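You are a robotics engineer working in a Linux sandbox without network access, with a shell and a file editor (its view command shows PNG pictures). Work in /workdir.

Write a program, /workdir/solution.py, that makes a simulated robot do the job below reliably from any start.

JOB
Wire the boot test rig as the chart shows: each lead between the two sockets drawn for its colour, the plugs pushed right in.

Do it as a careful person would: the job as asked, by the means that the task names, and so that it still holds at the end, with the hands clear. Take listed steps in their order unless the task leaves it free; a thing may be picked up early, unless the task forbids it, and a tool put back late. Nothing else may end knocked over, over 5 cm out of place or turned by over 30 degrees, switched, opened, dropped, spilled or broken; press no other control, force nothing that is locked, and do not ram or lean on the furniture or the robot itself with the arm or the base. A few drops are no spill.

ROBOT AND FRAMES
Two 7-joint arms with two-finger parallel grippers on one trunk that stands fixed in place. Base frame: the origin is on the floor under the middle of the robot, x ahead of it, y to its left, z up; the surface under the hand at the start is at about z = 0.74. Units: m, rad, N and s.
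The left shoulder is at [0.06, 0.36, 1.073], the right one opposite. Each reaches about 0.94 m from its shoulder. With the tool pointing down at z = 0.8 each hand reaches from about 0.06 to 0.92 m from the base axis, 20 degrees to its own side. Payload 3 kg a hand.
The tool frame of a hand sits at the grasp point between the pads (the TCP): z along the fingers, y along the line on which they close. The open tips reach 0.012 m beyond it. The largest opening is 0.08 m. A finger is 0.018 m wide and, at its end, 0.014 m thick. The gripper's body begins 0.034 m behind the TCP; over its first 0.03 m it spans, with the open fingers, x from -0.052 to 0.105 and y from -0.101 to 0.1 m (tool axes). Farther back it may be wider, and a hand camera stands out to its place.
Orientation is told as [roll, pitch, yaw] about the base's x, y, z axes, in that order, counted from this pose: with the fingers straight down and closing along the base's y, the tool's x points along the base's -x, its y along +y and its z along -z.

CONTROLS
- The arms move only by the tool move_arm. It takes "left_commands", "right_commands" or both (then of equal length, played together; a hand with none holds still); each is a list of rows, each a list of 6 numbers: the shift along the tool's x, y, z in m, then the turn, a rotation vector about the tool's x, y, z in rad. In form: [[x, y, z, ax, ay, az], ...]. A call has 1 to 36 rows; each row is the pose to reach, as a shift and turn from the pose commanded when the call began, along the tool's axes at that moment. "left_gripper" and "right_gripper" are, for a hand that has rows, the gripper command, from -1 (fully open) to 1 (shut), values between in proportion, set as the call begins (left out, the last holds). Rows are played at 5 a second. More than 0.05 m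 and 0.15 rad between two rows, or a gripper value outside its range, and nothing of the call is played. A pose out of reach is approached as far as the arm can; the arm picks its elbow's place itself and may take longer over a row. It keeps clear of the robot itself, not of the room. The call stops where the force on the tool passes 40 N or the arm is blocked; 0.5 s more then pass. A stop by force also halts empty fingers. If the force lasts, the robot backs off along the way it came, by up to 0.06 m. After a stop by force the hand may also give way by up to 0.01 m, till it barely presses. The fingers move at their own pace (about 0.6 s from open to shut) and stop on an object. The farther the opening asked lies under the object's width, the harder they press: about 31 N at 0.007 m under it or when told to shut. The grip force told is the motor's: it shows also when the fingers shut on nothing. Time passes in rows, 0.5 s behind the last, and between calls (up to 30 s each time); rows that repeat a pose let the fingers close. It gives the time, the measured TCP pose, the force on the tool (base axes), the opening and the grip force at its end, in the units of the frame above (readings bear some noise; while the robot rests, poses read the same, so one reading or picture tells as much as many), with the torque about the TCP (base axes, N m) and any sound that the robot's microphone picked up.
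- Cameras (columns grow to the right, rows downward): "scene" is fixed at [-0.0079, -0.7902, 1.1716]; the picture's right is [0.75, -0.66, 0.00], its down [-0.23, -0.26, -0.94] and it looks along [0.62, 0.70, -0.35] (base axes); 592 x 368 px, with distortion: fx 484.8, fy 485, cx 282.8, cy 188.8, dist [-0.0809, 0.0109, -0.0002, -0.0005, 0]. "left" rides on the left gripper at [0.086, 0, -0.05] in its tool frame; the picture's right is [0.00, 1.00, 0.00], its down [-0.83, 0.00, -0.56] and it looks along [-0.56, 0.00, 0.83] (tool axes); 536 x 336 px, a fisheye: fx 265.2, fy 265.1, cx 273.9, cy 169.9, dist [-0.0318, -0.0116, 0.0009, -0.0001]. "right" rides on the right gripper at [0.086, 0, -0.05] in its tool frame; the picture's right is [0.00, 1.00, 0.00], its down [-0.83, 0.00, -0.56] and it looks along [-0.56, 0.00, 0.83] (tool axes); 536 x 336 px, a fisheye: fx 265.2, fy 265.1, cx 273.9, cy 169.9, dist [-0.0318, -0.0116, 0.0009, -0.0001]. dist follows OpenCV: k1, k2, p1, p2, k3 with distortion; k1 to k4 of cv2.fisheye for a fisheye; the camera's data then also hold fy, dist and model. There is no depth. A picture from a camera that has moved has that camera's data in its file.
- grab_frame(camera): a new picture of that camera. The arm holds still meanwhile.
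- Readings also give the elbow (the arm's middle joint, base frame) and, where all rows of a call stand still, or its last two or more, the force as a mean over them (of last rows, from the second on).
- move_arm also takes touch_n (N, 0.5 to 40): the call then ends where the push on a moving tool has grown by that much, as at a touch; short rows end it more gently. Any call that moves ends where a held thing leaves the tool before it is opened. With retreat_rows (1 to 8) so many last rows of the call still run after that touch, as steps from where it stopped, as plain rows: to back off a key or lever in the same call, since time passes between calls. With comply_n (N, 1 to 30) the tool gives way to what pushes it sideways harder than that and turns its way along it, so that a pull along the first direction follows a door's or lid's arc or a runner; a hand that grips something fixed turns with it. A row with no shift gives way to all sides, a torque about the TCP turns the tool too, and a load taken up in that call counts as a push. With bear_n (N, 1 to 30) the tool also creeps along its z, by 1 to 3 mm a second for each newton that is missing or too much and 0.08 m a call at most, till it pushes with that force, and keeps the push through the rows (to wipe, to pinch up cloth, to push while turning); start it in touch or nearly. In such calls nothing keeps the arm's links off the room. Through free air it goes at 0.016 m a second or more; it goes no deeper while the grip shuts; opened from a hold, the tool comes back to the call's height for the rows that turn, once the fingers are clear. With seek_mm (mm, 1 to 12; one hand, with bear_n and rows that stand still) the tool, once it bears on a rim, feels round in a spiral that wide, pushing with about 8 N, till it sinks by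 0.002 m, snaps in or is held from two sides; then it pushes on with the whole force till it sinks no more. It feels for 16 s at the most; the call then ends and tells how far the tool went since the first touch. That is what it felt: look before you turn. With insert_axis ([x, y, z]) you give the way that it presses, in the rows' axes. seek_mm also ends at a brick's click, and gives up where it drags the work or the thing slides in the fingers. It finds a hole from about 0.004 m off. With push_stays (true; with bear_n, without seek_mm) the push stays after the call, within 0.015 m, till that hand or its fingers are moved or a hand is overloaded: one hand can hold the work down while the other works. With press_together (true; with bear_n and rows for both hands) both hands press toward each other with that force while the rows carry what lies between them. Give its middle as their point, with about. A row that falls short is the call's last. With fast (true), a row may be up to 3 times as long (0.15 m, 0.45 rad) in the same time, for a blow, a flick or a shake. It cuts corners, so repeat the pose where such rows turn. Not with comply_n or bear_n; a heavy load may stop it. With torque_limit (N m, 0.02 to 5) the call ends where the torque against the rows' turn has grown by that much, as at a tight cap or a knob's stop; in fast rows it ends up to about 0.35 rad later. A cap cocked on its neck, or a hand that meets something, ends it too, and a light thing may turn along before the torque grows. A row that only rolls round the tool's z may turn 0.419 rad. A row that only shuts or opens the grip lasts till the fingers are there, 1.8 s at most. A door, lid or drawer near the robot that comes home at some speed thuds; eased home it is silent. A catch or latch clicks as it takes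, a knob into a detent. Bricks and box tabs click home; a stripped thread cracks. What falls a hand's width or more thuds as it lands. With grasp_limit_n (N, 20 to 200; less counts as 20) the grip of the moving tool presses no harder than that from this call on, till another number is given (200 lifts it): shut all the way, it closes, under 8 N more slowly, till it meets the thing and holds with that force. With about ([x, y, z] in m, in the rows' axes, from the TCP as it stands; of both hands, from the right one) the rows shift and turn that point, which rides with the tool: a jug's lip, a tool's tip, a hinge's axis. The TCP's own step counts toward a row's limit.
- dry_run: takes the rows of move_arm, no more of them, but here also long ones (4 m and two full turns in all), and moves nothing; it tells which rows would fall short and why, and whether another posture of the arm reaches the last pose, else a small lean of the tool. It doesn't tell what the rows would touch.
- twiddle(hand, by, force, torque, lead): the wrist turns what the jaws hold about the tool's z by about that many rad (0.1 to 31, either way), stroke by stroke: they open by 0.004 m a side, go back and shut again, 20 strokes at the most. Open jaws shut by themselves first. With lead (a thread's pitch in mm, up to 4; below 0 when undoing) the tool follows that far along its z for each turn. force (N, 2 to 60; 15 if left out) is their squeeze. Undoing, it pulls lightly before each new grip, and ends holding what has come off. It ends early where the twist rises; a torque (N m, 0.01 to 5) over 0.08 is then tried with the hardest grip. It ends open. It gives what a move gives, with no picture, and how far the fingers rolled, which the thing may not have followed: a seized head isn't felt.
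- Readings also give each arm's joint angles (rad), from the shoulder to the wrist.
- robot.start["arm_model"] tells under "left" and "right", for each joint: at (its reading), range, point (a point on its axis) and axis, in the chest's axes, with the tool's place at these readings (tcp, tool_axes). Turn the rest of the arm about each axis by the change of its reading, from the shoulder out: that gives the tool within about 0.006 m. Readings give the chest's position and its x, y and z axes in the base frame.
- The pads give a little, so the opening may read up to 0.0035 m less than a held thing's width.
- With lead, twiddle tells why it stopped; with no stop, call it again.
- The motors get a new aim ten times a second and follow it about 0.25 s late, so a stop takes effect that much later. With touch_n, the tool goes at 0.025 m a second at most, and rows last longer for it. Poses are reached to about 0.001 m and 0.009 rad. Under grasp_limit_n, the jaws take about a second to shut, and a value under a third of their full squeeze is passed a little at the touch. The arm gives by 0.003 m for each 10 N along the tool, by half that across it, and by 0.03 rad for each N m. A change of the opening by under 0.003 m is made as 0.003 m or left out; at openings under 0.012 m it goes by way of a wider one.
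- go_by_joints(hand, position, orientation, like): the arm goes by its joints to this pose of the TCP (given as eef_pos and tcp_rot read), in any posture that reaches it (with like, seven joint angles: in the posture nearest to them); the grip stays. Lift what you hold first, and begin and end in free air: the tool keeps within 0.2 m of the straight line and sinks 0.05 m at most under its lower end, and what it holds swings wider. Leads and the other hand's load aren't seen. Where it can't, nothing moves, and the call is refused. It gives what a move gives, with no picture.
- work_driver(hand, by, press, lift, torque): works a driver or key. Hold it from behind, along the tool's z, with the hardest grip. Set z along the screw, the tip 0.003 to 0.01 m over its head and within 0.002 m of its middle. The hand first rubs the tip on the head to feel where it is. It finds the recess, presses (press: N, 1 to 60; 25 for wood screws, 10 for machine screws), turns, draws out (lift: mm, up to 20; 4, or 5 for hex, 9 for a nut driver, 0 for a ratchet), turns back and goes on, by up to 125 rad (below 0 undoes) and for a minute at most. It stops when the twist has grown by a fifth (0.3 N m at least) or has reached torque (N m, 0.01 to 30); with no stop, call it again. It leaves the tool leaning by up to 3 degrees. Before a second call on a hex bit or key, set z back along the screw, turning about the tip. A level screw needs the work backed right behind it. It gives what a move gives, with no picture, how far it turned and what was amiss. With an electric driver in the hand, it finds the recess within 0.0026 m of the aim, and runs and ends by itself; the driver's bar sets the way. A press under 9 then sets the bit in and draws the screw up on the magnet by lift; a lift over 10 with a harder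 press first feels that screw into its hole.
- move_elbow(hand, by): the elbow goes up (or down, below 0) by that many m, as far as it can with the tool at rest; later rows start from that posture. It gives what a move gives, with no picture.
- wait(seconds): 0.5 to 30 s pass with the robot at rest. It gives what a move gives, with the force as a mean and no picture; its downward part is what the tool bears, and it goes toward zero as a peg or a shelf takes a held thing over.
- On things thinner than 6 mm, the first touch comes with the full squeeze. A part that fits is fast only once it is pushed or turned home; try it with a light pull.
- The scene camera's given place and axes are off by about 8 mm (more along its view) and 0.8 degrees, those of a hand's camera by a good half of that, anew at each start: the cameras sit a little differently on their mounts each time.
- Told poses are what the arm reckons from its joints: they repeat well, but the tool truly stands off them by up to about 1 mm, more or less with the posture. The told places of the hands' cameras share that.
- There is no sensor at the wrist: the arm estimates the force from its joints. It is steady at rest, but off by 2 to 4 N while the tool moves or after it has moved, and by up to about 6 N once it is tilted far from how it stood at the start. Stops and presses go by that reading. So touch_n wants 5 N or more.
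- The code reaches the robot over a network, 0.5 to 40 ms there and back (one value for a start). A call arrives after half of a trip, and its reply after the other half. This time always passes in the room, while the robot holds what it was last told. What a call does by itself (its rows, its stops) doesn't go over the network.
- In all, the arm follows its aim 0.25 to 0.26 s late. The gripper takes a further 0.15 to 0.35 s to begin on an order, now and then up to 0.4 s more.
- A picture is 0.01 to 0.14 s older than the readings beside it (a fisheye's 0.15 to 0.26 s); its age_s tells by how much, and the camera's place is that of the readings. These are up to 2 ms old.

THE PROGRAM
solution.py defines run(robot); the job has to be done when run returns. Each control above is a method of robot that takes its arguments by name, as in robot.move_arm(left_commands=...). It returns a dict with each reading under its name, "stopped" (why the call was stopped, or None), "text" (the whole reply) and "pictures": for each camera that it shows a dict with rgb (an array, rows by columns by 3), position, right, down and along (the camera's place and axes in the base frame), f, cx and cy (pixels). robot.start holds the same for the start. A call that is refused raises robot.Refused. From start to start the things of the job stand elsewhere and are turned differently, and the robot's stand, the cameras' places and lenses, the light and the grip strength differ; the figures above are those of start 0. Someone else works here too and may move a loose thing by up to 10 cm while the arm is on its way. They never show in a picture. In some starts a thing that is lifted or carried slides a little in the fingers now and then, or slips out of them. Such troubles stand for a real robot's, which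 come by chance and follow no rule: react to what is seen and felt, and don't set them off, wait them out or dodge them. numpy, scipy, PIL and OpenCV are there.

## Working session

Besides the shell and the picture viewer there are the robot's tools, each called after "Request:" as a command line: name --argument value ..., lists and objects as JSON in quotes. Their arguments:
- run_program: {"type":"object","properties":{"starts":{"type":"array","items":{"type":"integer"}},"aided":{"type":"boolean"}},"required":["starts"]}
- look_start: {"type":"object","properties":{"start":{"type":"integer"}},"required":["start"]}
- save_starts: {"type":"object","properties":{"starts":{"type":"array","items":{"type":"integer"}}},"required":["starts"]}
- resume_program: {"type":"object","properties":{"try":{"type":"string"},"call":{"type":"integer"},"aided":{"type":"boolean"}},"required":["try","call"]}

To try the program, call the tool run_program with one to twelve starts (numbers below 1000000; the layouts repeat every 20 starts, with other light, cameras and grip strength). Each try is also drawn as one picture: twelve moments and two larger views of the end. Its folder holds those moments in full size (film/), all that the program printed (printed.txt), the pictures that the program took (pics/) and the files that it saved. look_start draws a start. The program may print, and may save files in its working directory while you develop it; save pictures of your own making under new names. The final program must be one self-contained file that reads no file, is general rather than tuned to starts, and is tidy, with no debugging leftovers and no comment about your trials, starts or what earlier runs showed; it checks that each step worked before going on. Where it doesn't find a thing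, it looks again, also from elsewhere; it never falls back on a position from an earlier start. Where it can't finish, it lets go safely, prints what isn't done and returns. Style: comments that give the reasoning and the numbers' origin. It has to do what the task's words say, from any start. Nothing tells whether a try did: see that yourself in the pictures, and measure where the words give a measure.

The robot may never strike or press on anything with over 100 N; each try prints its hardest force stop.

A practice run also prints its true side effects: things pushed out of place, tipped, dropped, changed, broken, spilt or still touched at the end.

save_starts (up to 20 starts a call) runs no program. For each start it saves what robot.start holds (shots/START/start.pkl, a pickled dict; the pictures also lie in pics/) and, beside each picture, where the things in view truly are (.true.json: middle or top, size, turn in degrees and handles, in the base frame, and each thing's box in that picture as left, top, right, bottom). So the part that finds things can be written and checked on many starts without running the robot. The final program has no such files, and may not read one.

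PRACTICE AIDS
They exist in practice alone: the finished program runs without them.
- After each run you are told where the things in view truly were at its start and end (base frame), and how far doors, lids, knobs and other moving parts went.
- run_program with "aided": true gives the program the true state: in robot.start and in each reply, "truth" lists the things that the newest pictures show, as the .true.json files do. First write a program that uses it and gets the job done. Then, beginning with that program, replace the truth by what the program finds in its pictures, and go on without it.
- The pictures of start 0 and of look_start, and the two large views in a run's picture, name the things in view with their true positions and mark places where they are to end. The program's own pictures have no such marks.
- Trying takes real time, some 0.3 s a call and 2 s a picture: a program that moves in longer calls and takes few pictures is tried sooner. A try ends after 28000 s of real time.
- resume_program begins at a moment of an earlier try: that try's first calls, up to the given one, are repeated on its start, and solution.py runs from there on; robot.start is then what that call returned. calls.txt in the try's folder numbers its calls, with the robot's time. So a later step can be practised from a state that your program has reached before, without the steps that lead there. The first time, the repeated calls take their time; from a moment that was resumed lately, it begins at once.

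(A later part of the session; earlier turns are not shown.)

```bash
cd /workdir && cat src/c_map.py; cat dev/hook.py; cat dev/brief.sh; cat dev/mk.sh
```

```text
# ----------------------------------------------------------------------------
# The leads on the bench.
# ----------------------------------------------------------------------------

# middle: of the body, on the bench; yaw: where the pin points; cable: points along it, from the body on.
Plug = namedtuple("Plug", "colour middle yaw score cable")
TRACE_STEP = 0.005


def outline_weights(shape):
    """Points (ahead, left) round a plug's middle, weighted for its colour (+) or against it (-)."""
    front, side = shape.length / 2, shape.width / 2
    # The USB shell may shine as white as its body; a pin is too thin to matter.
    beyond = shape.pin + 0.001 if shape is USB else 0.0008
    patches = (((-front + 0.0008, front - 0.0008), (0.001, side - 0.0008), 0.75),
               ((-front - SLEEVE, -front - 0.001), (0.0008, 0.0016), 0.15),
               ((-front - SLEEVE - 0.008, -front - SLEEVE), (0.0005, 0.0005), 0.10),
               ((-front, front), (side + 0.001, side + 0.003), -0.35),
               ((-front - 0.007, -front - 0.0008), (0.0046, side + 0.001), -0.30),
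               ((front + beyond, front + beyond + 0.006), (0.001, side), -0.35))
    points, weights = [], []
    for ahead, left, weight in patches:
        half = lattice(ahead, left, step=0.002)
        points += [half, half * [1, -1]]
        weights += [weight / (2 * len(half))] * (2 * len(half))
    return np.vstack(points), np.array(weights, np.float32)


def placed(points, poses):
    """Points (ahead, left) set down at each pose (x, y, yaw): poses by points by 2."""
    poses = np.atleast_2d(poses)[:, None]
    c, s = np.cos(poses[..., 2]), np.sin(poses[..., 2])
    return np.stack([poses[..., 0] + c * points[:, 0] - s * points[:, 1],
                     poses[..., 1] + s * points[:, 0] + c * points[:, 1]], -1)


def without_specks(mask):
    """A mask rid of grain and dirt."""
    _, labels, stats, _ = cv2.connectedComponentsWithStats(mask.astype(np.uint8))
    return ((labels > 0) & (stats[labels, cv2.CC_STAT_AREA] > 20)).astype(np.uint8)


def distinct(plugs):
    """The likely ones of these plugs that don't overlap a better one, the surest first."""
    kept = []
    for plug in sorted(plugs, key=lambda plug: -plug.score):
        offsets = [abs((plug.middle - other.middle) @ turned(other.yaw)) for other in kept]
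        if plug.score > 0.62 and all(ahead > 0.026 or left > 0.010 for ahead, left, _ in offsets):
            kept.append(plug)
    return kept


class BenchMap:
    """A picture laid flat on the bench, 1 mm a cell, and how surely each cell shows each lead."""

    CELL = 0.001

    def __init__(self, view, rig, middle, half_x, half_y):
        self.rig, self.camera = rig, view.place()
        self.corner = middle[:2] - [half_x, half_y]
        xs, ys = (np.arange(0, 2 * half, self.CELL) + start for half, start in zip((half_x, half_y), self.corner))
        self.level = rig.table_z + 0.005  # the plugs' axes are 4 and 6 mm high
        grid = np.stack(np.meshgrid(xs, ys, [self.level], indexing="ij"), -1)[:, :, 0]
        self.seen = view.sees(grid) & ~self._hidden(grid.shape[:2])
        rgb = cv2.GaussianBlur(view.colours(grid), (0, 0), 0.6) + 1.0

        # The strip before the panels is surely bench: its grey takes out the colour cast.
        front, yaw = rig.front()
        out = (front - grid) @ heading(yaw)
        strip = self.seen & (out > 0.02) & (out < 0.25)
        if strip.sum() < 1000:
            raise Setback("too little of the bench is in view")
        rgb /= np.median(rgb[strip], axis=0)
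        red, green, blue = np.moveaxis(rgb, 2, 0)
        light = rgb.mean(2)
        tint = (rgb.max(2) - rgb.min(2)) / (light + 0.15)
        grey = self.seen & (tint < 0.2) & (light > 0.55)
        self.bench = self._bench(grey) & self.seen

        # Shadows and vignetting: compare each cell with the bare bench round it.
        bare = grey & self.bench
        for blur in (25, 10):
            weight = bare.astype(np.float32)
            around = ((cv2.GaussianBlur(light * weight, (0, 0), blur) + 1e-3)
                      / (cv2.GaussianBlur(weight, (0, 0), blur) + 1e-3))
            bare = grey & self.bench & (abs(light / around - 1) < 0.17)
        contrast = light / around

        # The limits lie midway between each lead and its nearest rival: the wooden
        # rim (18 mm wide) for red and yellow, shadows for black, the bench for white.
        self.open_top = self.seen & (out > -0.005) & (cv2.dilate(self.bench.astype(np.uint8), disc(15)) > 0)
        redness, yellowness = (red - green) / (red + green), (green - blue) / (green + blue)
        yellowness += 0.1 * (cv2.erode(self.bench.astype(np.uint8), disc(3)) > 0)  # no wood there
        self.paint = {
            "red": ramp(redness, 0.24, 0.42) * self.seen,
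            "yellow": ramp(yellowness, 0.29, 0.50) * ramp(redness, 0.34, 0.24) * ramp(red / around, 0.6, 0.9) * self.seen,
            "black": ramp(contrast, 0.68, 0.47) * ramp(tint, 0.35, 0.22) * self.seen,
            "white": ramp(contrast, 1.10, 1.26) * ramp(tint, 0.40, 0.25) * self.seen,
        }
        # A thin cable blurs into the bench, but on the bench any tint gives it away.
        self.tinted = (cv2.erode(self.bench.astype(np.uint8), disc(3)) > 0) & (tint > 0.33)
        self.dark = (green / around < 0.72).astype(np.uint8)  # in green, red and black have 0.4, yellow has 1.0
        self.gleam = np.minimum(contrast, rgb.min(2) / around + 0.1).astype(np.float32) * self.seen

    def _cells(self, points):
        return ((points[..., :2] - self.corner) / self.CELL)[..., ::-1]

    def _flat(self, points):
        """Where points over the bench show on the map."""
        drop = np.maximum(self.camera[2] - points[..., 2:], 0.01)
        return self.camera + (points - self.camera) * (self.camera[2] - self.level) / drop

    def _hidden(self, shape):
        """Where the instruments and their plugs cover the bench, with 3 mm to spare."""
        mask = np.zeros(shape, np.uint8)
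        for name, right0, right1, out0, out1, height in self.rig.blocks():
            low = SOCKET_HEIGHT - 0.007 if out1 > 0 else 0.0
            corners = self.rig.point(name, *np.meshgrid([right0, right1], [low, height], [out0, out1])).reshape(-1, 3)
            cv2.fillConvexPoly(mask, cv2.convexHull(np.rint(self._cells(self._flat(corners))).astype(np.int32)), 1)
        return cv2.dilate(mask, disc(3)) > 0

    @staticmethod
    def _bench(grey):
        """The convex hull of the largest grey area, once the cables across it are bridged."""
        solid = cv2.morphologyEx(grey.astype(np.uint8), cv2.MORPH_OPEN, disc(4))
        solid = cv2.morphologyEx(solid, cv2.MORPH_CLOSE, disc(7))
        outlines, _ = cv2.findContours(solid, cv2.RETR_EXTERNAL, cv2.CHAIN_APPROX_SIMPLE)
        if not outlines:
            raise Setback("the bench is not in view")
        return cv2.fillConvexPoly(np.zeros_like(solid), cv2.convexHull(max(outlines, key=cv2.contourArea)), 1) > 0

    def read(self, layer, points):
        """A layer's values at a two-dimensional array of points; 0 off the map."""
        cells = self._cells(points).astype(np.float32)
        layer = layer.astype(np.float32, copy=False)
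        return np.vstack([cv2.remap(layer, cells[k:k + 30000], None, cv2.INTER_LINEAR)  # remap's size limit
                          for k in range(0, len(cells), 30000)])

    def plugs(self, colour):
        """The loose plugs of a colour, the surest first."""
        # Bridges what hides a plug's colour: the sheen on its back, or a cable across it.
        crossing = cv2.dilate(sum(paint for other, paint in self.paint.items() if other != colour), disc(1))
        narrow, wide = (cv2.morphologyEx(self.paint[colour], cv2.MORPH_CLOSE, disc(size)) for size in (2, 5))
        paint = np.maximum(narrow if colour == "black" else self.paint[colour], np.minimum(wide, crossing))
        points, weights = outline_weights(SHAPES[colour])

        def scores(poses):
            return self.read(paint, placed(points, poses)) @ weights

        # Only a plug's body, not a 4 mm cable, fills a 7 mm square.
        thick = ((cv2.blur(paint, (7, 7)) > 0.75) & self.open_top).astype(np.uint8)
        count, labels = cv2.connectedComponents(cv2.dilate(thick, disc(3)))
        yaws = np.radians(np.arange(0, 360, 10))
        found = []
        for label in range(1, count):
            spots = np.argwhere(labels[::3, ::3] == label) * 3 * self.CELL + self.corner
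            if not 12 < len(spots) < 1500:
                continue
            poses = np.c_[np.repeat(spots, len(yaws), axis=0), np.tile(yaws, len(spots))]
            rough = scores(poses)
            for _ in range(2):  # a lead's two plugs may lie side by side
                if rough.max() < 0.35:
                    break
                first = poses[rough.argmax()]
                both_ways = [self._settle(colour, scores, first + [0, 0, turn]) for turn in (0, np.pi)]
                found.append(max(both_ways, key=lambda plug: plug.score))
                rough[np.linalg.norm(poses[:, :2] - first[:2], axis=1) < 0.010] = 0
        return distinct(found)

    def _settle(self, colour, scores, pose):
        """Refines a pose; a cable that leaves the rear end tells the plug's direction."""
        scale = np.array([0.002, 0.002, 0.1])
        fit = minimize(lambda x: -scores(pose + x * scale)[0], np.zeros(3), method="Nelder-Mead",
                       options={"initial_simplex": np.vstack([np.zeros(3), np.eye(3)]), "xatol": 0.03})
        x, y, yaw = pose + fit.x * scale
        middle = np.array([x, y, self.rig.table_z])
        stiff = np.arange(0, SHAPES[colour].length / 2 + SLEEVE, TRACE_STEP)
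        cable = self._trace(colour, [middle - back * heading(yaw) for back in stiff], yaw + np.pi, 0.25)
        bonus = 0.15 * np.clip((len(cable) - 7) / 4, 0, 1)  # a pin ends after 7 points at most
        if SHAPES[colour] is BANANA:
            bonus += self._pin(middle, yaw)
        return Plug(colour, middle, wrapped(yaw), bonus - fit.fun, cable)

    def _pin(self, middle, yaw):
        """From -0.1 to 0.1, by how brightly a line of metal stands out before a banana plug's body."""
        ahead, left = np.meshgrid(BANANA.length / 2 + np.arange(0.003, 0.013, 0.001), np.arange(-4, 5) * 0.001)
        lines = self.read(self.gleam, placed(np.c_[ahead.ravel(), left.ravel()], (*middle[:2], yaw))).reshape(ahead.shape)
        excess = lines[2:7].max(0) - np.maximum(lines[0], lines[-1])
        return 0.2 * ramp(np.median(excess), 0.03, 0.2) - 0.1

    def _trace(self, colour, path, way, length):
        """Goes on from the end of a path along the cable, also under a crossing one."""
        probe = np.c_[np.arange(0.003, 0.016, 0.001), np.zeros(13)]
        bends = np.radians(np.arange(-30, 31, 3))
        sure = len(path)
        while len(path) < min(length / TRACE_STEP, sure + 4):
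            poses = np.c_[np.tile(path[-1][:2], (len(bends), 1)), way + bends]
            support = self.read(self.paint[colour], placed(probe, poses)).mean(1) - 0.15 * abs(bends)
            way += bends[support.argmax()]
            path.append(path[-1] + TRACE_STEP * heading(way))
            if self.read(self.paint[colour], path[-1][None, None])[0, 0] > 0.3:
                sure = len(path)
        return np.array(path[:sure])

    def _strands(self, colour):
        """The cells of a lead on the bench."""
        return without_specks((self.paint[colour] > 0.4) & self.open_top)

    def _points(self, mask):
        cells = np.argwhere(mask)
        return np.c_[cells * self.CELL + self.corner, np.full(len(cells), self.rig.table_z)]

    def contacts(self, one, other):
        """The points at which two leads touch or cross."""
        return self._points(self._strands(one) & cv2.dilate(self._strands(other), disc(8)))

    def lies_on(self, light, dark):
        """Whether the light lead cuts the dark one in two anywhere. Hues run together at a crossing; brightness doesn't."""
        count, labels = cv2.connectedComponents(without_specks(self.dark & cv2.dilate(self._strands(dark), disc(12))))
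        pieces_near = sum(cv2.dilate((labels == label).astype(np.uint8), disc(5)) for label in range(1, count))
        return without_specks(cv2.dilate(self._strands(light), disc(5)) & (pieces_near > 1)).any()

    def cable_ends(self, colour):
        """The longest run of a cable on the bench, from each end that may be loose, in the guise of plugs."""
        runs, ways = [], np.radians(np.arange(0, 180, 10))
        probe = lattice((-0.01, 0.01), (0, 0), step=self.CELL)
        for point in self._points(self._strands(colour) & (self.paint[colour] > 0.7))[::60]:
            poses = np.c_[np.tile(point[:2], (len(ways), 1)), ways]
            way = ways[self.read(self.paint[colour], placed(probe, poses)).sum(1).argmax()]
            ahead, back = (self._trace(colour, [point], way + turn, 0.6) for turn in (0, np.pi))
            run = np.vstack([ahead[::-1], back[1:]])
            runs.append(run[self.read(self.open_top, run[None])[0] > 0.5])
        run = max(runs, key=len, default=[])
        ends = [Plug(colour, cable[0], np.arctan2(*(cable[0] - cable[3])[1::-1]), 0.0, cable)
                for cable in (run, run[::-1]) if len(run) > 12]
        for mouth, yaw in map(self.rig.mouth, self.rig.filled.intersection(CHART[colour])):
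            sleeve = self._flat(mouth - 0.045 * heading(yaw))
            ends = sorted(ends, key=lambda end: np.linalg.norm(end.middle - sleeve))[1:]
        return ends

    def is_crossed(self, plug):
        """Whether another lead lies across a plug. It then shows on both flanks too, which a sheen doesn't."""
        shape = SHAPES[plug.colour]
        ahead = np.arange(-shape.length / 2, shape.length / 2, self.CELL)
        lines = np.vstack([placed(np.c_[ahead, np.full_like(ahead, left)], (*plug.middle[:2], plug.yaw))
                           for left in (-shape.width / 2, 0.0, shape.width / 2)])
        return any(self.read(paint, lines).max(1).min() > 0.5 for colour, paint in self.paint.items() if colour != plug.colour)

    def _cover(self, plug, points):
        """The cells of a plug and of so many points of its cable, with 3 mm for blur and shadows."""
        shape = SHAPES[plug.colour]
        mask = np.zeros(self.seen.shape, np.uint8)
        front, side = shape.length / 2 + 0.003, shape.width / 2 + 0.003
        body = placed(np.array([(-front, -side), (-front, side), (front, side), (front, -side)]),
                      (*plug.middle[:2], plug.yaw))
        cv2.fillConvexPoly(mask, np.rint(self._cells(body[0])).astype(np.int32), 1)
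        tip = plug.middle + heading(plug.yaw) * (shape.length / 2 + shape.pin)
        for line, width in ((plug.cable[:points], 0.012), ([plug.middle, tip], 2 * side if shape is USB else 0.01)):
            cv2.polylines(mask, [np.rint(self._cells(np.array(line))).astype(np.int32)], False, 1, int(width / self.CELL))
        return mask > 0

    def _others(self, plug, points):
        """The cells of anything but so many points of this plug and its cable."""
        taken = (self.tinted | (sum(self.paint.values()) > 0.6)) & self.open_top
        if points:
            taken &= ~self._cover(plug, points)
            beside = self.open_top & ~self._cover(plug, 1)  # a plug's sheen and shadow pass for white and black
            for colour in self.paint.keys() - {plug.colour}:
                taken |= (self.paint[colour] > 0.7) & (beside | (colour in ("red", "yellow")))
        return without_specks(taken)

    def free_room(self, plug=None, points=0):
        """Each cell's distance from those."""
        return cv2.distanceTransform(1 - self._others(plug, points), cv2.DIST_L2, 5) * self.CELL

    def other_plugs(self, plug):
        """The cells of things beside this plug that are thicker than a cable."""
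        thick = sum(cv2.morphologyEx((paint > 0.5).astype(np.uint8), cv2.MORPH_OPEN, disc(4)) for paint in self.paint.values())
        return (thick > 0) & ~self._cover(plug, 1)


def plug_gap(view, rig, socket, colour):
    """How far a plug stands out of its socket, by its body's rear shoulder; None if none is there."""
    shape, (name, label) = SHAPES[colour], socket
    cell = 0.0005
    outs = np.arange(0.008, shape.length + shape.pin + 0.012, cell)
    sides = np.arange(-0.015, 0.0151, cell)
    out, side = np.meshgrid(outs, sides, indexing="ij")
    rgb = view.colours(rig.point(name, CASES[name].marks[label].right + side, SOCKET_HEIGHT, out))
    bench = np.median(view.colours(rig.point(name, side * 5, 0.0, out + 0.03)), axis=(0, 1))
    red, green, blue = np.moveaxis((rgb + 1.0) / bench, 2, 0)
    paint = {"red": 2 * (red - green) / (red + green), "yellow": 2 * (green - blue) / (green + blue),
             "black": -np.log(np.maximum(red, blue)), "white": np.log(np.minimum(red, blue))}[colour]

    def strip(inner, outer, sign):
        return paint[:, (sign * sides >= inner) & (sign * sides <= outer)].mean(1)

    # Beside the sleeve, the body's colour ends in a step; the rest of the body stands out from its flanks.
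    window = int(0.004 / cell)
    step = np.r_[-np.ones(window), 0, np.ones(window)] / window
    steps = sum(np.convolve(strip(0.0038, shape.width / 2 - 0.0005, sign), step, "valid") for sign in (-1, 1)) / 2
    flanks = np.minimum(*[strip(shape.width / 2 + 0.003, 0.015, sign) for sign in (-1, 1)])
    core = paint[:, abs(sides) < shape.width / 2 - 0.001].mean(1)
    first = int((shape.length - 0.005 - outs[window]) / cell)
    k = first + steps[first:].argmax()
    if steps[k] < 0.1 or np.median((core - flanks)[k + window - int(0.012 / cell):k + window]) < 0.18:
        return None
    return outs[k + window] - shape.length


# ================= dev hooks =================
import pickle as _pk, traceback as _tb, time as _tm, builtins as _bi
_LOG=open('log.txt','w')
def log(*a): _bi.print(*a,file=_LOG,flush=True)
def print(*a): log('PRINT',*a); _bi.print(*a) if not str(a[0]).startswith('Trying') else None
_NM={'bench supply':'supply','ammeter':'ammeter','boot dock':'dock'}
class _P:
    def __init__(s,r): s.r=r; s.start=r.start; s.Refused=r.Refused; s.n=0; s.k=0; s.truth=[]; s.t=0; s.tag=''
    def __getattr__(s,name):
        def f(**k):
            s.k+=1
            if s.t>_CAP: raise RuntimeError('dev time cap')
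            try: o=getattr(s.r,name)(**k)
            except s.r.Refused as e: log('REFUSED',name,e); raise
            if name=='grab_frame':
                c=k['camera']; s.truth=o.get('truth',[]); j=_J[0]
                fn=f's{s.n:03d}_{c}_{s.tag}'; s.n+=1
                _pk.dump(dict(pic=o['pictures'][c],truth=s.truth,cam=c,mount=j.hands[c].mount.copy(),rig={k:({n:tuple(f) for n,f in v.items()} if k=='faces' else v) for k,v in j.rig.__dict__.items()},last={k:v for k,v in j.hands[c].reply.items() if k!='pictures'}),open(fn+'.pkl','wb')); log(f'  #{s.k} PIC',fn)
                if s.tag=='insert':
                    p=j.hand.pose()
                    for t in s.truth:
                        if 'plug' in t['name'] and np.linalg.norm(t['centre']-p[:3])<0.03: log('  inhand',np.round((t['centre']-p[:3])@turned(p[3])*1000-([6.5,0,-10.7] if 'white' in t['name'] else [9.5,0,-8.7]),1),t['tilt'])
            elif name=='dry_run':
                if 'every' not in o['text']: log('  dry',o['text'][:130])
            else:
                h=k.get('hand') or('left' if 'left_commands' in k else 'right'); s.t=o['time']
                ex={a:(round(float(b),2) if isinstance(b,float) else b) for a,b in k.items() if 'commands' not in a and a not in('insert_axis','like','position','orientation')}
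                log(f"  #{s.k} {s.t:.1f} {h[0]} n{len(k.get(h+'_commands',[]))} {ex or ''} p{o[h+'_eef_pos']} r{np.round(o[h+'_tcp_rot'],2).tolist()} F{o[h+'_wrist_force']} w{o[h+'_gripper_width']} {'HEARD '+str(o['heard']) if o.get('heard') else ''} {('STOP '+o['stopped'].split('; the comm')[0].replace('the force on the tool changed by as much as was asked','touch').replace('stopped in row ','').replace(' hand)',')')) if o['stopped'] else ''}")
            return o
        return f
_CAP=1500; _J=[None]; _R=[None]
def _fmt(x):
    if isinstance(x,Plug): return f'<{x.colour} {np.round(x.middle[:2],3).tolist()} {np.degrees(x.yaw):.0f} s{x.score:.2f} n{0 if x.cable is None else len(x.cable)}{_err(x)}>'
    if isinstance(x,Hand): return x.side
    if isinstance(x,(BenchMap,View,Rig)): return ''
    if isinstance(x,np.ndarray): return str(np.round(x,3).tolist())
    if isinstance(x,(list,tuple)): return '('+' '.join(map(_fmt,x))+')'
    if isinstance(x,(float,np.floating)): return f'{x:.4f}'
    return str(x)
def _err(p):
    T=[t for t in _R[0].truth if t['name'].startswith(p.colour) and 'plug' in t['name']]
    if not T or p.cable is None: return ''
    t=min(T,key=lambda t:np.linalg.norm(t['centre']-p.middle)); d=(t['centre']-p.middle)@turned(p.yaw)*1000-[0 if p.colour=='white' else 3.5,0,0]
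    return f" err {d[0]:.1f} {d[1]:.1f} z{d[2]:.1f} {(np.degrees(p.yaw)-t['yaw'])%180-90:.0f}d t{t['tilt']}"
def _tpose(n):
    for t in _R[0].truth:
        if _NM.get(t['name'])==n: a=np.radians(t['yaw']+90); return np.r_[(np.array(t['centre'])-0.08*heading(a))[:2],a]
def _wrap(o,name,pre=True,post=False,tag=False,extra=None):
    f=getattr(o,name) if not isinstance(o,dict) else o[name]
    def g(*a,**k):
        if pre: log(name.upper(),*[_fmt(x) for x in a[1:]])
        if tag: _R[0].tag=name
        r=f(*a,**k)
        if post: log(' ',name,*([] if pre else [_fmt(x) for x in a[1:]]),'->',_fmt(r),extra(a,r) if extra else '')
        return r
    if isinstance(o,dict): o[name]=g
    else: setattr(o,name,g)
def _fe(a,r):
    rig,n=a[0],a[2]; t=_tpose(n)
    if t is None or n not in rig.poses: return f'{_LK[0]:.2f} dz {(rig.levels.get(n,0.74)-0.74)*1000:.1f}'
    d=np.r_[(t-rig.poses[n])[:2],0]@turned(t[2])*1000
    return f'{_LK[0]:.2f} dz {(rig.levels.get(n,0.74)-0.74)*1000:.1f} err {d[0]:.1f} {d[1]:.1f} {np.degrees(t[2]-rig.poses[n][2]):.1f}d'
def _ge(a,r):
    j,so,c=a; t=_tpose(so[0]); T=[t for t in _R[0].truth if t['name'].startswith(c) and 'plug' in t['name']]
    if t is None or not T: return ''
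    m=panel_points(t,0.74,CASES[so[0]].marks[so[1]].right,0.034); p=min(T,key=lambda t:np.linalg.norm(t['centre']-m))
    return 'true '+str(np.round((m-p['centre'])@turned(t[2])*1000-[14.5 if c=='white' else 11.5,0,0],1).tolist())
for _n in('calibrate','overview','close_view','insert'): _wrap(Job,_n,tag=True)
for _n in('advance','push_home','lay_down','touch_down'): _wrap(Job,_n)
_wrap(Job,'press',post=True,tag=True)
def _tac(name):
    f=getattr(Job,name)
    def g(j,s,**k):
        ks=' '.join(str(v) if isinstance(v,float) else getattr(v,'__name__',None) or str(v.keywords) for v in k.values())
        _TAG[0]=f"{name.upper()} {_fmt(s.plug)} {_fmt(s.sockets)} {ks}"
        r=f(j,s,**k)
        if not r: log('  no',name,_fmt(s.plug),ks,'clear %.3f room %.3f'%(grip_clearance(j.rig,s.plug),room_at(s.bench,s.plug,pinch_ground(SHAPES[s.plug.colour].width))))
        return r
    setattr(Job,name,g)
_TAG=['']
for _n in('plug_in','rake','tow'): _tac(_n)
_ch=Job.choose
def _nch(j,means,*a):
    r=_ch(j,means,*a)
    if r: log('FETCH '+_fmt(r[0][:2]) if means=='haul' else _TAG[0],j.hand.side,_fmt(r[3])+(' back' if r[2] is not r[0] else '') if len(r)>3 else '')
    elif means=='haul': log('FETCH none')
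    return r
Job.choose=_nch
_wrap(Job,'gap',pre=False,post=True,tag=True,extra=_ge)
_wrap(globals(),'plug_gap',pre=False,post=True)
_oo=Job.order
def _no(j): r=_oo(j); log('PRINT order',*r); return r
Job.order=_no
_wrap(Job,'way_down')
for _n in('follow','search'): _wrap(Rig,_n,pre=False,post=True,extra=_fe)
_wrap(Rig,'calibrate',pre=False,post=True)
_LK=[0]; _ff=Rig._fit_face
def _nf(*a): r=_ff(*a); _LK[0]=r[0]; return r
Rig._fit_face=_nf
_fi=Job.feel_in
def _nfi(j,home,shape):
    log('FEEL_IN',_fmt(home)); h=j.hand; r=_fi(j,home,shape); log('  felt',r is not None,np.round((h.pose()-home)[:3]@turned(home[3])*1000+[shape.pin*1000,0,0],1)); return r
Job.feel_in=_nfi
_oi=Job.__init__
def _ni(s,r): _oi(s,r); _J[0]=s
Job.__init__=_ni
_run=run
def run(robot):
    _R[0]=_P(robot); t0=_tm.process_time()
    try: _run(_R[0])
    except Exception: log(_tb.format_exc()); _bi.print(_tb.format_exc()[-60:])
    log('END sim',_R[0].t,'calls',_R[0].k,'cpu',round(_tm.process_time()-t0))
#!/bin/bash
# brief.sh dir [from to]
grep -E "^(PRINT|PLUG_IN|RAKE|TOW|WAY_DOWN|FETCH|PUSH_HOME|END|REFUSED|  gap|  felt F)|HEARD|follow.*False|STOP.*(passed|blocked|left the|seek|sank|felt)" $1/log.txt | sed -E 's/p\[.*F\[[^]]*\]//; s/stopped in row//; s/the force on the tool passed its limit at/LIMIT/; s/\(the readings.*//; s/ err [^>]*>/>/; s/PRINT Trying again:/!/; s/ \(\(.*\)\)//; s/ 0\.001 / /; s/the force on the tool changed.*/touch/; s/_pinches//; s/..farthest.: 0.07./neck/; s/ 0\.0(04|12|16)0$//' | awk '/^  gap/{split($0,a,"-> "); v=a[2]+0; if(a[2]!~/^None/ && v<0.002)next} /HEARD snap/{printf " +snap@%s",$2; next} {printf "\n%s",substr($0,1,100)} END{print ""}' | sed -n "${2:-1},${3:-50}p"
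#!/bin/bash
# mk.sh [final]
cd /workdir; python - "$@" <<'P'
import glob,sys
s='\n'.join(open(f).read().rstrip('\n')+'\n' for f in sorted(glob.glob('src/*.py')))
if 'final' not in sys.argv: s+=open('dev/hook.py').read()
open('solution.py','w').write(s); compile(s,'s','exec')
P
wc -l solution.py
```

```bash
cd /workdir && for s in 10 11 13 14; do echo "== $s"; dev/brief.sh runs/019_start$s 1 45; done; cat dev/ov.py dev/lib.py dev/ins.py
```

```text
== 10

PRINT order red yellow black white
RAKE <red [0.508, -0.197] 120 s1.15 n50>  right 
PLUG_IN <red [0.455, -0.203] 133 s1.14 n50>  right (supply +) +snap@128.6
PLUG_IN <red [0.561, -0.162] 3 s0.95 n28>  right (ammeter A)
! the red plug did not go into its socket
PLUG_IN <red [0.477, -0.081] 30 s1.09 n26>  right (ammeter A) +snap@282.9
PLUG_IN <yellow [0.344, -0.024] -128 s1.18 n41>  left (dock +) +snap@364.7
PLUG_IN <yellow [0.396, -0.062] -143 s1.16 n15> 0.0 left (ammeter COM) back +snap@424.2
TOW <black [0.496, -0.132] -81 s1.01 n45> cable left 
TOW <black [0.46, -0.133] 53 s0.79 n34> body left 
WAY_DOWN 0.7503
  follow  supply -> False 0.29 dz -0.7 err -43.0 -35.9 4.3d
  follow  ammeter -> False 0.24 dz -0.7 err -69.5 -22.7 20.6d
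FETCH none
TOW <black [0.453, -0.151] 42 s0.84 n29> {'room': 0.0} left 
! a finger came down on something thicker than a cable
FETCH [0.401, -0.115] left 
WAY_DOWN 0.7503
FETCH [0.361, -0.112] left 
WAY_DOWN 0.7503
FETCH [0.311, -0.11] left 
WAY_DOWN 0.7503
FETCH none
FETCH none
PLUG_IN <white [0.329, -0.139] 80 s1.14 n46>  right (supply USB)
  felt False [-2.1  0.4  6.1]
! the white plug did not go into its socket
PLUG_IN <white [0.391, -0.065] 9 s1.13 n17>  right (supply USB) +snap@893.3
  follow  dock -> False 0.33 dz -2.4 err 0.2 1.3 0.2d
  follow  ammeter -> False 0.36 dz 7.6 err -3.2 4.9 0.9d
FETCH [0.391, -0.002] right 
! the fingers missed the lead, or caught another one too
FETCH [0.348, -0.043] right 
WAY_DOWN 0.7530
TOW <white [0.39, -0.18] 61 s0.89 n6> body right 
PLUG_IN <white [0.417, -0.255] -16 s1.14 n50>  right (dock USB)
! the right hand stopped:  8 (right hand): touch
TOW <white [0.483, -0.288] -28 s1.13 n37> neck right 
TOW <white [0.433, -0.315] -35 s1.10 n41> body left 
PLUG_IN <white [0.432, -0.249] -16 s1.13 n42>  right (dock USB)
! the right hand stopped:  7 (right hand): touch
TOW <white [0.463, -0.297] -25 s1.13 n45> neck right 
PLUG_IN <black [0.439, -0.186] 29 s1.03 n26> 0.0 left (supply -) back
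! a finger came down on something thicker than a cable
== 11

PRINT order black white red yellow
PLUG_IN <black [0.535, 0.103] -87 s1.18 n46>  left (dock -) +snap@113.8
PLUG_IN <black [0.605, 0.103] -37 s1.14 n27>  left (supply -) +snap@169.7
PLUG_IN <white [0.418, -0.061] 102 s1.14 n46>  right (dock USB) +snap@240.3
TOW <white [0.465, -0.051] 100 s1.13 n45> body right 
PLUG_IN <white [0.562, 0.07] 33 s1.14 n50>  left (supply USB) +snap@354.8
TOW <red [0.537, -0.094] 63 s1.09 n50> body right 
! a finger came down on something thicker than a cable
TOW <red [0.537, -0.094] 63 s1.09 n50> neck right 
PLUG_IN <red [0.586, 0.041] 3 s1.06 n25>  right (supply +) +snap@489.5
PLUG_IN <red [0.602, -0.101] -22 s0.94 n30>  right (ammeter A) +snap@548.9
PLUG_IN <yellow [0.428, 0.147] -104 s1.18 n50>  left (dock +) +snap@621.3
TOW <yellow [0.478, 0.116] 25 s1.19 n50> body left 
PLUG_IN <yellow [0.573, -0.019] 1 s0.98 n50>  left (ammeter COM) +snap@720.1
PRINT All eight plugs are home.
END sim 756.9 calls 382 cpu 38
== 13

PRINT order black red white yellow
TOW <black [0.545, -0.018] -124 s1.19 n50> body left 
PLUG_IN <black [0.453, -0.172] -11 s1.15 n50>  left (supply -) +snap@153.1
PLUG_IN <black [0.6, -0.072] -54 s1.01 n39>  right (dock -) +snap@228.6
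TOW <red [0.517, -0.17] 93 s1.12 n50> body right 
TOW <red [0.592, -0.057] 31 s1.14 n33> neck right 
PLUG_IN <red [0.592, -0.039] 17 s1.00 n28>  right (supply +) +snap@366.6
PLUG_IN <red [0.599, -0.125] 9 s1.10 n26>  right (ammeter A) +snap@426.1
PLUG_IN <white [0.44, -0.264] 80 s1.13 n46>  right (supply USB) +snap@497.6
TOW <white [0.508, -0.272] -50 s1.13 n50> body right 
FETCH none
FETCH [0.434, 0.055] right 
WAY_DOWN 0.7520
TOW <white [0.39, -0.241] -100 s1.12 n45> cable right 
PLUG_IN <white [0.485, -0.28] -7 s1.13 n50>  right (dock USB)
! the white plug is not held properly
TOW <white [0.485, -0.282] -7 s1.13 n50> neck right 
PLUG_IN <white [0.455, -0.158] 33 s1.13 n50>  right (dock USB)
! the white plug is not held properly
TOW <white [0.455, -0.158] 33 s1.13 n50> body right 
PLUG_IN <white [0.471, -0.224] -10 s1.14 n50>  right (dock USB) +snap@856.6
TOW <yellow [0.506, -0.088] -111 s1.00 n11> {'room': 0.0} left 
! a finger came down on something thicker than a cable
TOW <yellow [0.49, -0.085] -108 s0.93 n49> neck left 
PLUG_IN <yellow [0.516, -0.343] 10 s1.07 n39>  right (dock +) back +snap@1012.2
TOW <yellow [0.532, -0.08] -148 s0.78 n5> body right 
WAY_DOWN 0.7520
PLUG_IN <yellow [0.542, -0.077] 33 s0.95 n6> 0.0 right (ammeter COM) +snap@1119.9
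PRINT All eight plugs are home.
END sim 1156.3 calls 581 cpu 61
== 14

PRINT order black red white yellow
PLUG_IN <black [0.537, 0.079] -62 s1.17 n39>  left (supply -) +snap@105.0
RAKE <black [0.59, 0.082] -77 s1.17 n50>  left 
PLUG_IN <black [0.519, 0.081] -112 s1.19 n50>  right (dock -) +snap@204.4
PLUG_IN <red [0.452, -0.088] 86 s1.16 n49>  right (supply +) +snap@265.7
TOW <red [0.528, 0.047] 56 s1.17 n50> body right 
PLUG_IN <red [0.471, -0.047] 48 s1.15 n50>  right (ammeter A) +snap@365.2
PLUG_IN <white [0.445, -0.179] 62 s1.14 n50>  right (supply USB) +snap@430.8
PLUG_IN <white [0.496, -0.201] -50 s1.13 n50>  right (dock USB) +snap@485.2
PLUG_IN <yellow [0.44, 0.072] -79 s1.19 n50>  left (dock +) +snap@562.2
PLUG_IN <yellow [0.539, 0.012] -47 s0.94 n50>  left (ammeter COM) back +snap@645.9
PRINT All eight plugs are home.
END sim 686.0 calls 345 cpu 32
# ov.py out cols scale pkl... : rectified overviews
exec(open('/workdir/dev/lib.py').read()); ims=[]; n=int(sys.argv[2]); sc=float(sys.argv[3])
for f in sys.argv[4:]:
    d,rig,b=bmap(f); t=cv2.resize(b.im[::-1,::-1][30:420,40:800],None,fx=sc,fy=sc,interpolation=cv2.INTER_AREA); cv2.putText(t,f.split('start')[-1][:7],(4,16),0,0.5,(0,255,0),1); ims.append(t)
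ims+=[ims[0]*0]*(-len(ims)%n); cv2.imwrite(sys.argv[1],np.vstack([np.hstack(ims[k:k+n]) for k in range(0,len(ims),n)]))
import sys,glob,time,pickle,os
exec(''.join(open(f).read() for f in sorted(glob.glob('/workdir/src/*.py'))))
def load(f): return pickle.load(open(f,'rb'))
NM={'bench supply':'supply','ammeter':'ammeter','boot dock':'dock'}
def tpose(T): return {NM[t['name']]:np.r_[(np.array(t['centre'])-0.08*heading(np.radians(t['yaw']+90)))[:2],np.radians(t['yaw']+90)] for t in T if t['name'] in NM}
def restore(f):
    d=load(f); rig=Rig(); rig.__dict__.update(d['rig']); rig.faces={n:Face(0,f[0.002],f[0.001]) if isinstance(f,dict) else Face(*f) for n,f in rig.faces.items()}; return d,rig,View(d['pic'],d['mount'],d['last'][d['cam']+'_gripper_width'])
def tool(d):
    h=d['cam']; return np.array(d['last'][h+'_eef_pos']),Rotation.from_euler('xyz',d['last'][h+'_tcp_rot']).as_matrix()@tool_axes(0,0)
def bmap(f):
    d,rig,view=restore(f); mid,yaw=rig.front()
    b=BenchMap(view,rig,mid+turned(yaw)@[-0.16,0,0],0.24,0.42) if 'overview' in f else BenchMap(view,rig,np.r_[view.place()[:2]+0.02*heading(yaw)[:2],0.74],0.18,0.22)
    xs,ys=[np.arange(n)*b.CELL+c for n,c in zip(b.seen.shape,b.corner)]
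    b.im=np.clip(view.colours(np.stack(np.meshgrid(xs,ys,[b.level],indexing='ij'),-1)[:,:,0]),0,255).astype(np.uint8)[:,:,::-1].copy()
    return d,rig,b
# instrument moves over a run
import sys,glob,pickle,numpy as np
for d in sys.argv[1:]:
    last={}; first={}; out={}
    for f in sorted(glob.glob(d+'/s*.pkl')):
        for t in pickle.load(open(f,'rb'))['truth']:
            n=t['name']
            if n in('bench supply','ammeter','boot dock'):
                p=np.r_[np.array(t['centre'][:2])*1000,t['yaw']+90]; first.setdefault(n,p)
                if n not in last or abs(p-last[n]).max()>2.5: out.setdefault(n,[]).append('%s(%d,%d,%d°)'%(f.split('/')[-1][1:4],*(p-first[n])[:2],p[2]) if n in last else 'x%d %d°'%(p[0],p[2])); last[n]=p
    print(d[-8:],' | '.join(n[-6:]+' '+' '.join(v) for n,v in sorted(out.items())))
```

View /workdir/v/a.png

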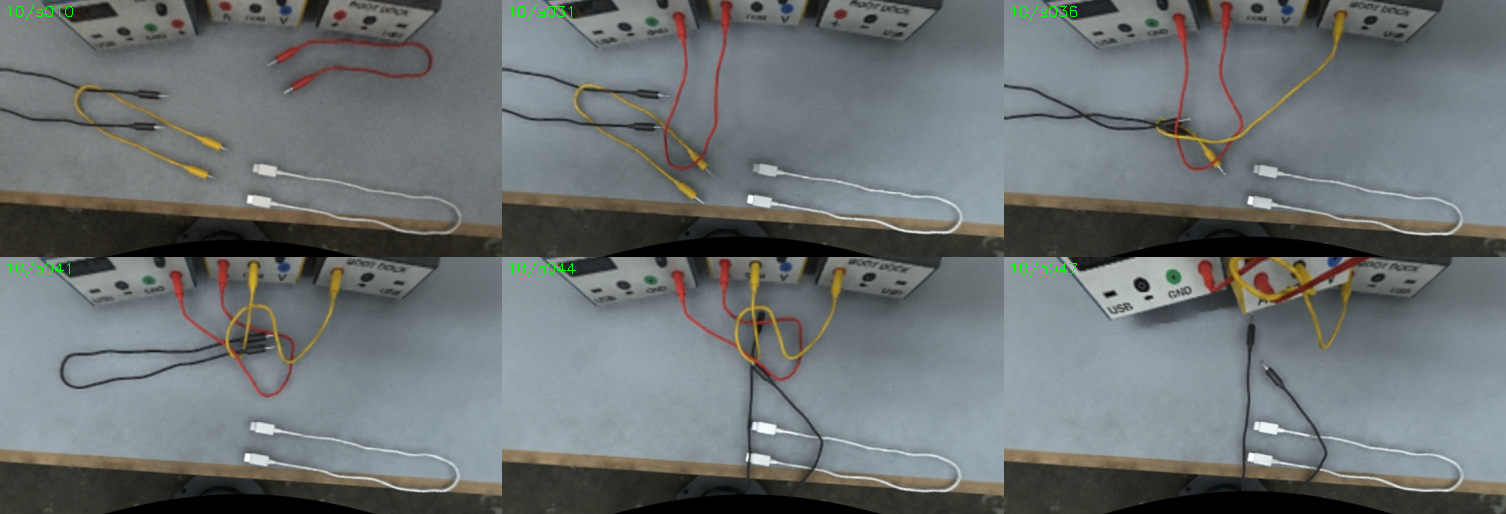

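```bash
cd /workdir && ls runs | tr '\n' ' '; for s in 6 7; do echo "== $s"; dev/brief.sh runs/016_start$s 1 30; done; for s in 15 16 17 18; do echo "== $s"; dev/brief.sh runs/019_start$s 1 45; done; python dev/ins.py runs/019_start1[1-8]
```

```text
002_start0 003_start1 004_start10 004_start17 004_start2 004_start3 005_start12 005_start2 006_start12 007_start12 008_start0 008_start1 008_start2 008_start3 009_start0 009_start1 009_start3 009_start4 009_start5 009_start6 009_start7 009_start8 010_start0 011_start0 012_start10 012_start11 012_start14 012_start16 012_start17 012_start3 012_start6 012_start7 012_start9 013_start5 014_start1 015_start1 016_start4 016_start6 016_start7 016_start9 017_start6 018_start6 019_start10 019_start11 019_start13 019_start14 019_start15 019_start16 019_start17 019_start18 == 6

PRINT order red yellow black white
RAKE <red [0.489, -0.092] 85 s1.14 n50>  right 
PLUG_IN <red [0.472, -0.091] 93 s1.13 n50>  right (supply +)
! the red plug did not go into its socket
  #90 154.0 r n9 {'right_gripper': -1.0}  w0.0799 HEARD thud 
FETCH none
PLUG_IN <yellow [0.361, 0.089] -90 s1.14 n50>  left (dock +) +snap@228.2
PLUG_IN <yellow [0.548, -0.009] -8 s0.97 n25>  left (ammeter COM) +snap@285.6
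RAKE <black [0.538, 0.053] 59 s1.18 n39>  left 
PLUG_IN <black [0.487, 0.061] 89 s1.18 n47>  left (supply -) +snap@374.6
TOW <black [0.554, 0.098] 9 s0.80 n26> body left
! the left hand stopped:  24 (left hand): touch
TOW <black [0.56, 0.096] 6 s0.81 n25> cable left
PLUG_IN <black [0.486, 0.003] -36 s1.10 n28>  left (dock -) +snap@523.8
PLUG_IN <white [0.373, -0.195] 93 s1.14 n45>  right (supply USB)
! the white plug did not go into its socket
PLUG_IN <white [0.442, -0.209] -62 s1.13 n46>  right (dock USB)
  follow  dock -> False 0.33 dz 0.7 err 3.0 -0.6 1.2d
  gap (dock USB) white -> 0.0025 true [4.1, -0.7, -1.0]
PUSH_HOME (dock USB) white 0.0035 +snap@701.3
PLUG_IN <white [0.516, -0.007] -2 s1.14 n24>  right (supply USB)
  felt False [-0.4 -0.1  5.8]
! the white plug did not go into its socket
PLUG_IN <white [0.449, 0.051] 15 s1.13 n29>  right (supply USB) +snap@879.7
FETCH none
FETCH none
PRINT Not done: red into supply +, red into ammeter A
END sim 968.2 calls 540 cpu 39
== 7

PRINT order red yellow black white
RAKE <red [0.593, -0.139] 97 s1.15 n50>  right 
PLUG_IN <red [0.562, -0.139] 104 s1.15 n50>  right (supply +) +snap@116.5
PLUG_IN <red [0.653, -0.12] -9 s0.95 n24>  right (ammeter A) +snap@169.6
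PLUG_IN <yellow [0.476, 0.052] -120 s1.18 n49>  left (dock +) +snap@249.4
TOW <yellow [0.53, 0.003] -117 s1.09 n50> body left
PLUG_IN <yellow [0.611, -0.12] -42 s0.98 n50>  left (ammeter COM)
! the yellow plug did not go into its socket
PLUG_IN <yellow [0.555, -0.244] -66 s0.96 n50>  left (ammeter COM) +snap@453.7
TOW <black [0.583, -0.017] 46 s0.78 n33> body left
PLUG_IN <black [0.594, 0.077] 18 s1.09 n50>  left (supply -) +snap@553.5
TOW <black [0.645, 0.019] -2 s1.00 n26> body left
PLUG_IN <black [0.619, -0.151] 9 s0.98 n50>  right (dock -) +snap@692.2
PLUG_IN <white [0.475, -0.148] 87 s1.14 n45>  right (supply USB) +snap@754.8
TOW <white [0.523, -0.151] 83 s1.07 n50> neck right
PLUG_IN <white [0.551, -0.247] -8 s1.14 n50>  right (dock USB)
  follow  dock -> False 0.44 dz -0.1 err 4.1 -2.5 1.9d
  gap (dock USB) white -> 0.0045 true [4.2, -1.2, 0.0]
PUSH_HOME (dock USB) white 0.0045 +snap@870.4
PRINT All eight plugs are home.
END sim 906.9 calls 500 cpu 32
== 15

PRINT order black red white yellow
PLUG_IN <black [0.511, 0.118] -96 s1.17 n45>  left (dock -) +snap@125.0
PLUG_IN <black [0.607, 0.086] -4 s0.94 n24>  left (supply -) +snap@183.3
PLUG_IN <red [0.552, -0.021] 93 s1.17 n50>  right (supply +) +snap@249.2
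TOW <red [0.641, 0.081] 33 s0.99 n30> neck right 
PLUG_IN <red [0.576, -0.018] 27 s0.97 n24>  right (ammeter A) +snap@358.7
TOW <white [0.455, -0.054] 78 s1.08 n46> neck right 
PLUG_IN <white [0.539, -0.058] 22 s1.13 n25>  right (dock USB) +snap@463.9
PLUG_IN <white [0.498, -0.057] 86 s1.11 n45>  right (supply USB) +snap@527.3
PLUG_IN <yellow [0.423, 0.037] -56 s1.18 n50>  left (dock +) +snap@604.2
TOW <yellow [0.468, 0.06] 29 s1.17 n50> body left 
PLUG_IN <yellow [0.59, -0.039] 10 s0.96 n50>  left (ammeter COM) +snap@702.6
PRINT All eight plugs are home.
END sim 741.7 calls 385 cpu 39
== 16

PRINT order black red white yellow
PLUG_IN <black [0.568, 0.06] -106 s1.18 n46>  left (supply -)
  gap (supply -) black -> 0.0040 true [4.4, 0.3, 1.0]
PUSH_HOME (supply -) black +snap@145.4
RAKE <black [0.615, 0.045] -111 s1.15 n50>  left 
PLUG_IN <black [0.551, 0.035] -108 s1.18 n46>  right (dock -) +snap@252.2
PLUG_IN <red [0.583, -0.134] 110 s1.15 n50>  right (ammeter A)
! the red plug did not go into its socket
PLUG_IN <red [0.597, -0.039] 53 s1.13 n50>  right (ammeter A) +snap@389.0
TOW <red [0.478, -0.154] 148 s1.14 n42> body right 
PLUG_IN <red [0.618, 0.003] 25 s1.02 n50>  right (supply +) +snap@506.2
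PLUG_IN <white [0.509, -0.227] 100 s1.14 n45>  right (supply USB) +snap@575.4
TOW <white [0.572, -0.211] -28 s1.14 n50> body right 
PLUG_IN <white [0.521, -0.238] -23 s1.14 n50>  right (dock USB) +snap@676.5
TOW <yellow [0.482, -0.047] -70 s1.18 n50> neck left 
PLUG_IN <yellow [0.558, -0.267] 5 s1.19 n29>  left (ammeter COM) +snap@806.4
TOW <yellow [0.538, -0.078] 50 s0.88 n50> body right 
WAY_DOWN 0.7518
FETCH [0.547, -0.215] right 
TOW <yellow [0.575, -0.157] -94 s1.11 n50> cable right 
! the fingers missed the lead, or caught another one too
TOW <yellow [0.576, -0.155] -99 s1.10 n50> body right 
! a finger came down on something thicker than a cable
TOW <yellow [0.577, -0.155] -99 s1.05 n50> cable right 
! the fingers missed the lead, or caught another one too
TOW <yellow [0.576, -0.156] -90 s0.91 n50> {'room': 0.0} right 
WAY_DOWN 0.7518
PLUG_IN <yellow [0.575, -0.138] -89 s0.95 n10> 0.0 right (dock +) back +snap@1115.2
PRINT All eight plugs are home.
END sim 1151.1 calls 592 cpu 53
== 17

PRINT order black red white yellow
PLUG_IN <black [0.456, -0.061] -70 s1.18 n49>  left (dock -) +snap@113.2
TOW <black [0.513, -0.051] -60 s1.16 n35> neck left 
PLUG_IN <black [0.455, -0.034] 46 s1.18 n36>  left (supply -) +snap@223.6
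RAKE <red [0.509, -0.136] 91 s1.18 n50>  right 
RAKE <red [0.485, -0.136] 98 s1.16 n50>  right 
PLUG_IN <red [0.447, -0.139] 109 s1.16 n50>  right (supply +) +snap@337.9
TOW <red [0.56, -0.081] 4 s0.97 n25> neck right 
PLUG_IN <red [0.499, -0.037] 33 s1.02 n27>  right (ammeter A) +snap@431.5
TOW <white [0.342, -0.14] 73 s1.14 n47> body left 
PLUG_IN <white [0.417, -0.095] 10 s1.14 n25>  left (supply USB) +snap@554.9
TOW <white [0.388, -0.153] 71 s0.99 n50> neck left 
PLUG_IN <white [0.431, -0.127] -0 s1.14 n38>  left (dock USB) +snap@675.7
PLUG_IN <yellow [0.383, 0.048] -101 s1.19 n50>  left (dock +) back +snap@747.1
TOW <yellow [0.473, 0.029] 37 s1.04 n50> body left 
! a finger came down on something thicker than a cable
TOW <yellow [0.468, 0.034] 42 s0.94 n50> cable left 
WAY_DOWN 0.7521
PLUG_IN <yellow [0.337, -0.06] 117 s1.07 n33>  left (ammeter COM) +snap@928.3
PRINT All eight plugs are home.
END sim 965.3 calls 498 cpu 45
== 18

PRINT order black red white yellow
PLUG_IN <black [0.477, -0.041] -71 s1.18 n48>  left (dock -) +snap@105.1
TOW <black [0.531, -0.03] -69 s1.16 n37> neck left 
PLUG_IN <black [0.469, 0.001] -22 s0.97 n23>  left (supply -) +snap@204.2
RAKE <red [0.48, -0.177] 74 s1.07 n50>  right 
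TOW <red [0.45, -0.174] 78 s1.10 n50> body right 
PLUG_IN <red [0.513, 0.037] 20 s1.10 n27>  right (supply +) +snap@340.2
PLUG_IN <red [0.539, -0.176] -32 s1.03 n30>  right (ammeter A) +snap@403.0
PLUG_IN <white [0.374, -0.125] 66 s1.14 n49>  right (supply USB) +snap@471.3
PLUG_IN <white [0.43, -0.163] -43 s1.13 n50>  right (dock USB) +snap@549.8
PLUG_IN <yellow [0.391, 0.054] -70 s1.18 n50>  left (dock +) +snap@619.0
TOW <yellow [0.426, 0.051] 35 s1.20 n50> body left 
PLUG_IN <yellow [0.521, -0.1] -2 s1.05 n34>  left (ammeter COM)
! the yellow plug did not go into its socket
PLUG_IN <yellow [0.523, -0.143] 18 s1.09 n50>  left (ammeter COM) +snap@808.1
PRINT All eight plugs are home.
END sim 848.5 calls 452 cpu 39
_start11 mmeter x758 -5° | supply x765 0° | t dock x728 -15° 016(6,-3,-14°) 017(9,-6,-11°) 028(14,-6,-7°) 029(17,-5,-5°)
_start13 mmeter x740 -6° 043(5,0,-8°) 044(10,-1,-9°) 045(14,-2,-11°) | supply x778 -5° | t dock x679 -10° 024(3,0,-10°) 025(10,-2,-10°) 027(15,-3,-11°) 074(22,-3,-9°) 075(32,-2,-8°) 076(38,-1,-7°) 077(44,-1,-6°) 078(50,0,-5°) 079(55,1,-4°) 080(63,2,-3°) 081(66,3,-3°)
_start14 mmeter x763 -4° | supply x763 -6° | t dock x744 -5°
_start15 mmeter x759 4° 040(5,0,3°) 041(9,0,1°) 069(13,-1,4°) | supply x740 14° | t dock x759 1° 016(4,-1,1°) 017(10,0,1°) 018(14,-1,1°) 019(17,-1,1°) 020(20,-1,1°) 021(23,-1,2°) 022(27,-1,2°) 051(32,-2,6°)
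_start16 mmeter x817 0° 030(-17,-2,4°) 065(-13,-1,4°) 066(-10,-1,3°) 067(-7,0,3°) 068(-4,0,3°) | supply x783 4° 047(4,0,3°) | t dock x803 2° 024(3,0,2°) 055(9,0,4°) 096(15,2,1°)
_start17 mmeter x676 1° 079(4,1,0°) | supply x654 3° | t dock x642 -4° 058(7,-1,-1°) 059(14,1,0°) 060(20,3,2°) 061(26,4,3°) 062(32,6,4°) 063(39,8,6°) 069(43,11,3°) 075(36,16,-1°)
_start18 mmeter x697 0° 039(4,0,-1°) | supply x706 -2° | t dock x673 -7° 050(7,-1,-5°) 051(13,0,-3°) 052(20,1,-2°) 053(23,2,-1°)
```

```bash
cd /workdir && grep -nE "^  #(26[6-9]|27[0-9]|28[0-5]) " runs/019_start10/log.txt | cut -c1-230
```

```text
418:  #266 PIC s046_left_close_view
422:  #268 495.5 l n11 {'left_gripper': 0.48} p[0.4604, -0.1331, 0.8732] r[0.01, 0.0, 0.93] F[0.2, -1.3, -1.0] w0.0213  
423:  #269 500.5 l n22 {'touch_n': 10.0} p[0.4602, -0.1342, 0.7643] r[-0.0, -0.0, 0.93] F[0.1, -1.8, -1.3] w0.0213  
424:  #270 502.8 l n8 {'touch_n': 6.0} p[0.4607, -0.1326, 0.7561] r[0.0, 0.0, 0.93] F[0.0, -2.3, 1.4] w0.0213  STOP 8 (left): touch
425:  #271 504.5 l n4 {'left_gripper': 1.0} p[0.4606, -0.1327, 0.7563] r[0.0, 0.0, 0.93] F[-0.5, -2.3, -0.4] w0.0106  
427:  #272 511.0 l n36 {'touch_n': 8.0} p[0.4553, -0.1496, 0.8711] r[0.0, 0.0, 0.7] F[2.9, 1.9, -3.6] w0.0106  STOP 30 (left): touch
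429:  #273 511.8 l n1 {'touch_n': 8.0} p[0.4553, -0.1496, 0.8714] r[0.0, 0.0, 0.7] F[3.3, 1.5, -3.7] w0.0106  
430:  #274 516.5 l n21 {'touch_n': 8.0} p[0.4557, -0.1508, 0.7676] r[0.0, 0.0, 0.7] F[0.2, -1.2, 0.8] w0.0106  
431:  #275 518.8 l n9 {'touch_n': 6.0} p[0.4549, -0.1497, 0.7561] r[-0.0, 0.0, 0.69] F[-1.1, -1.1, 1.4] w0.0106  
432:  #276 520.8 l n4 {'left_gripper': -1.0} p[0.4554, -0.1492, 0.7561] r[-0.0, 0.0, 0.69] F[0.4, -1.6, 1.0] w0.0795  
433:  #277 523.5 l n11 {'touch_n': 8.0} p[0.4551, -0.1489, 0.8053] r[-0.0, 0.0, 0.69] F[0.7, -1.5, -3.9] w0.08  
434:  #278 524.4 l n2  p[0.4554, -0.1482, 0.8715] r[0.0, -0.0, 0.69] F[0.6, -0.1, -3.9] w0.0798  
437:  #279 527.0 l n10 {'left_gripper': -1.0} p[0.4336, -0.1196, 1.0159] r[0.03, 0.17, 0.0] F[10.3, 8.1, -24.1] w0.0789  
438:  #280 PIC s047_left_overview
443:  #281 535.0 l n7 {'left_gripper': -1.0} p[0.49, -0.1644, 0.9] r[-0.03, 0.39, -0.02] F[0.1, 0.3, 0.1] w0.08  
444:  #282 536.0 l n2  p[0.49, -0.1643, 0.8999] r[-0.03, 0.39, -0.02] F[0.0, 0.4, 0.1] w0.08  
445:  #283 PIC s048_left_close_view
447:  #284 537.9 l n6 {'left_gripper': -1.0} p[0.558, -0.119, 0.8905] r[-0.0, 0.38, 0.0] F[-1.0, -0.4, -1.2] w0.08  
448:  #285 PIC s049_left_close_view
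```

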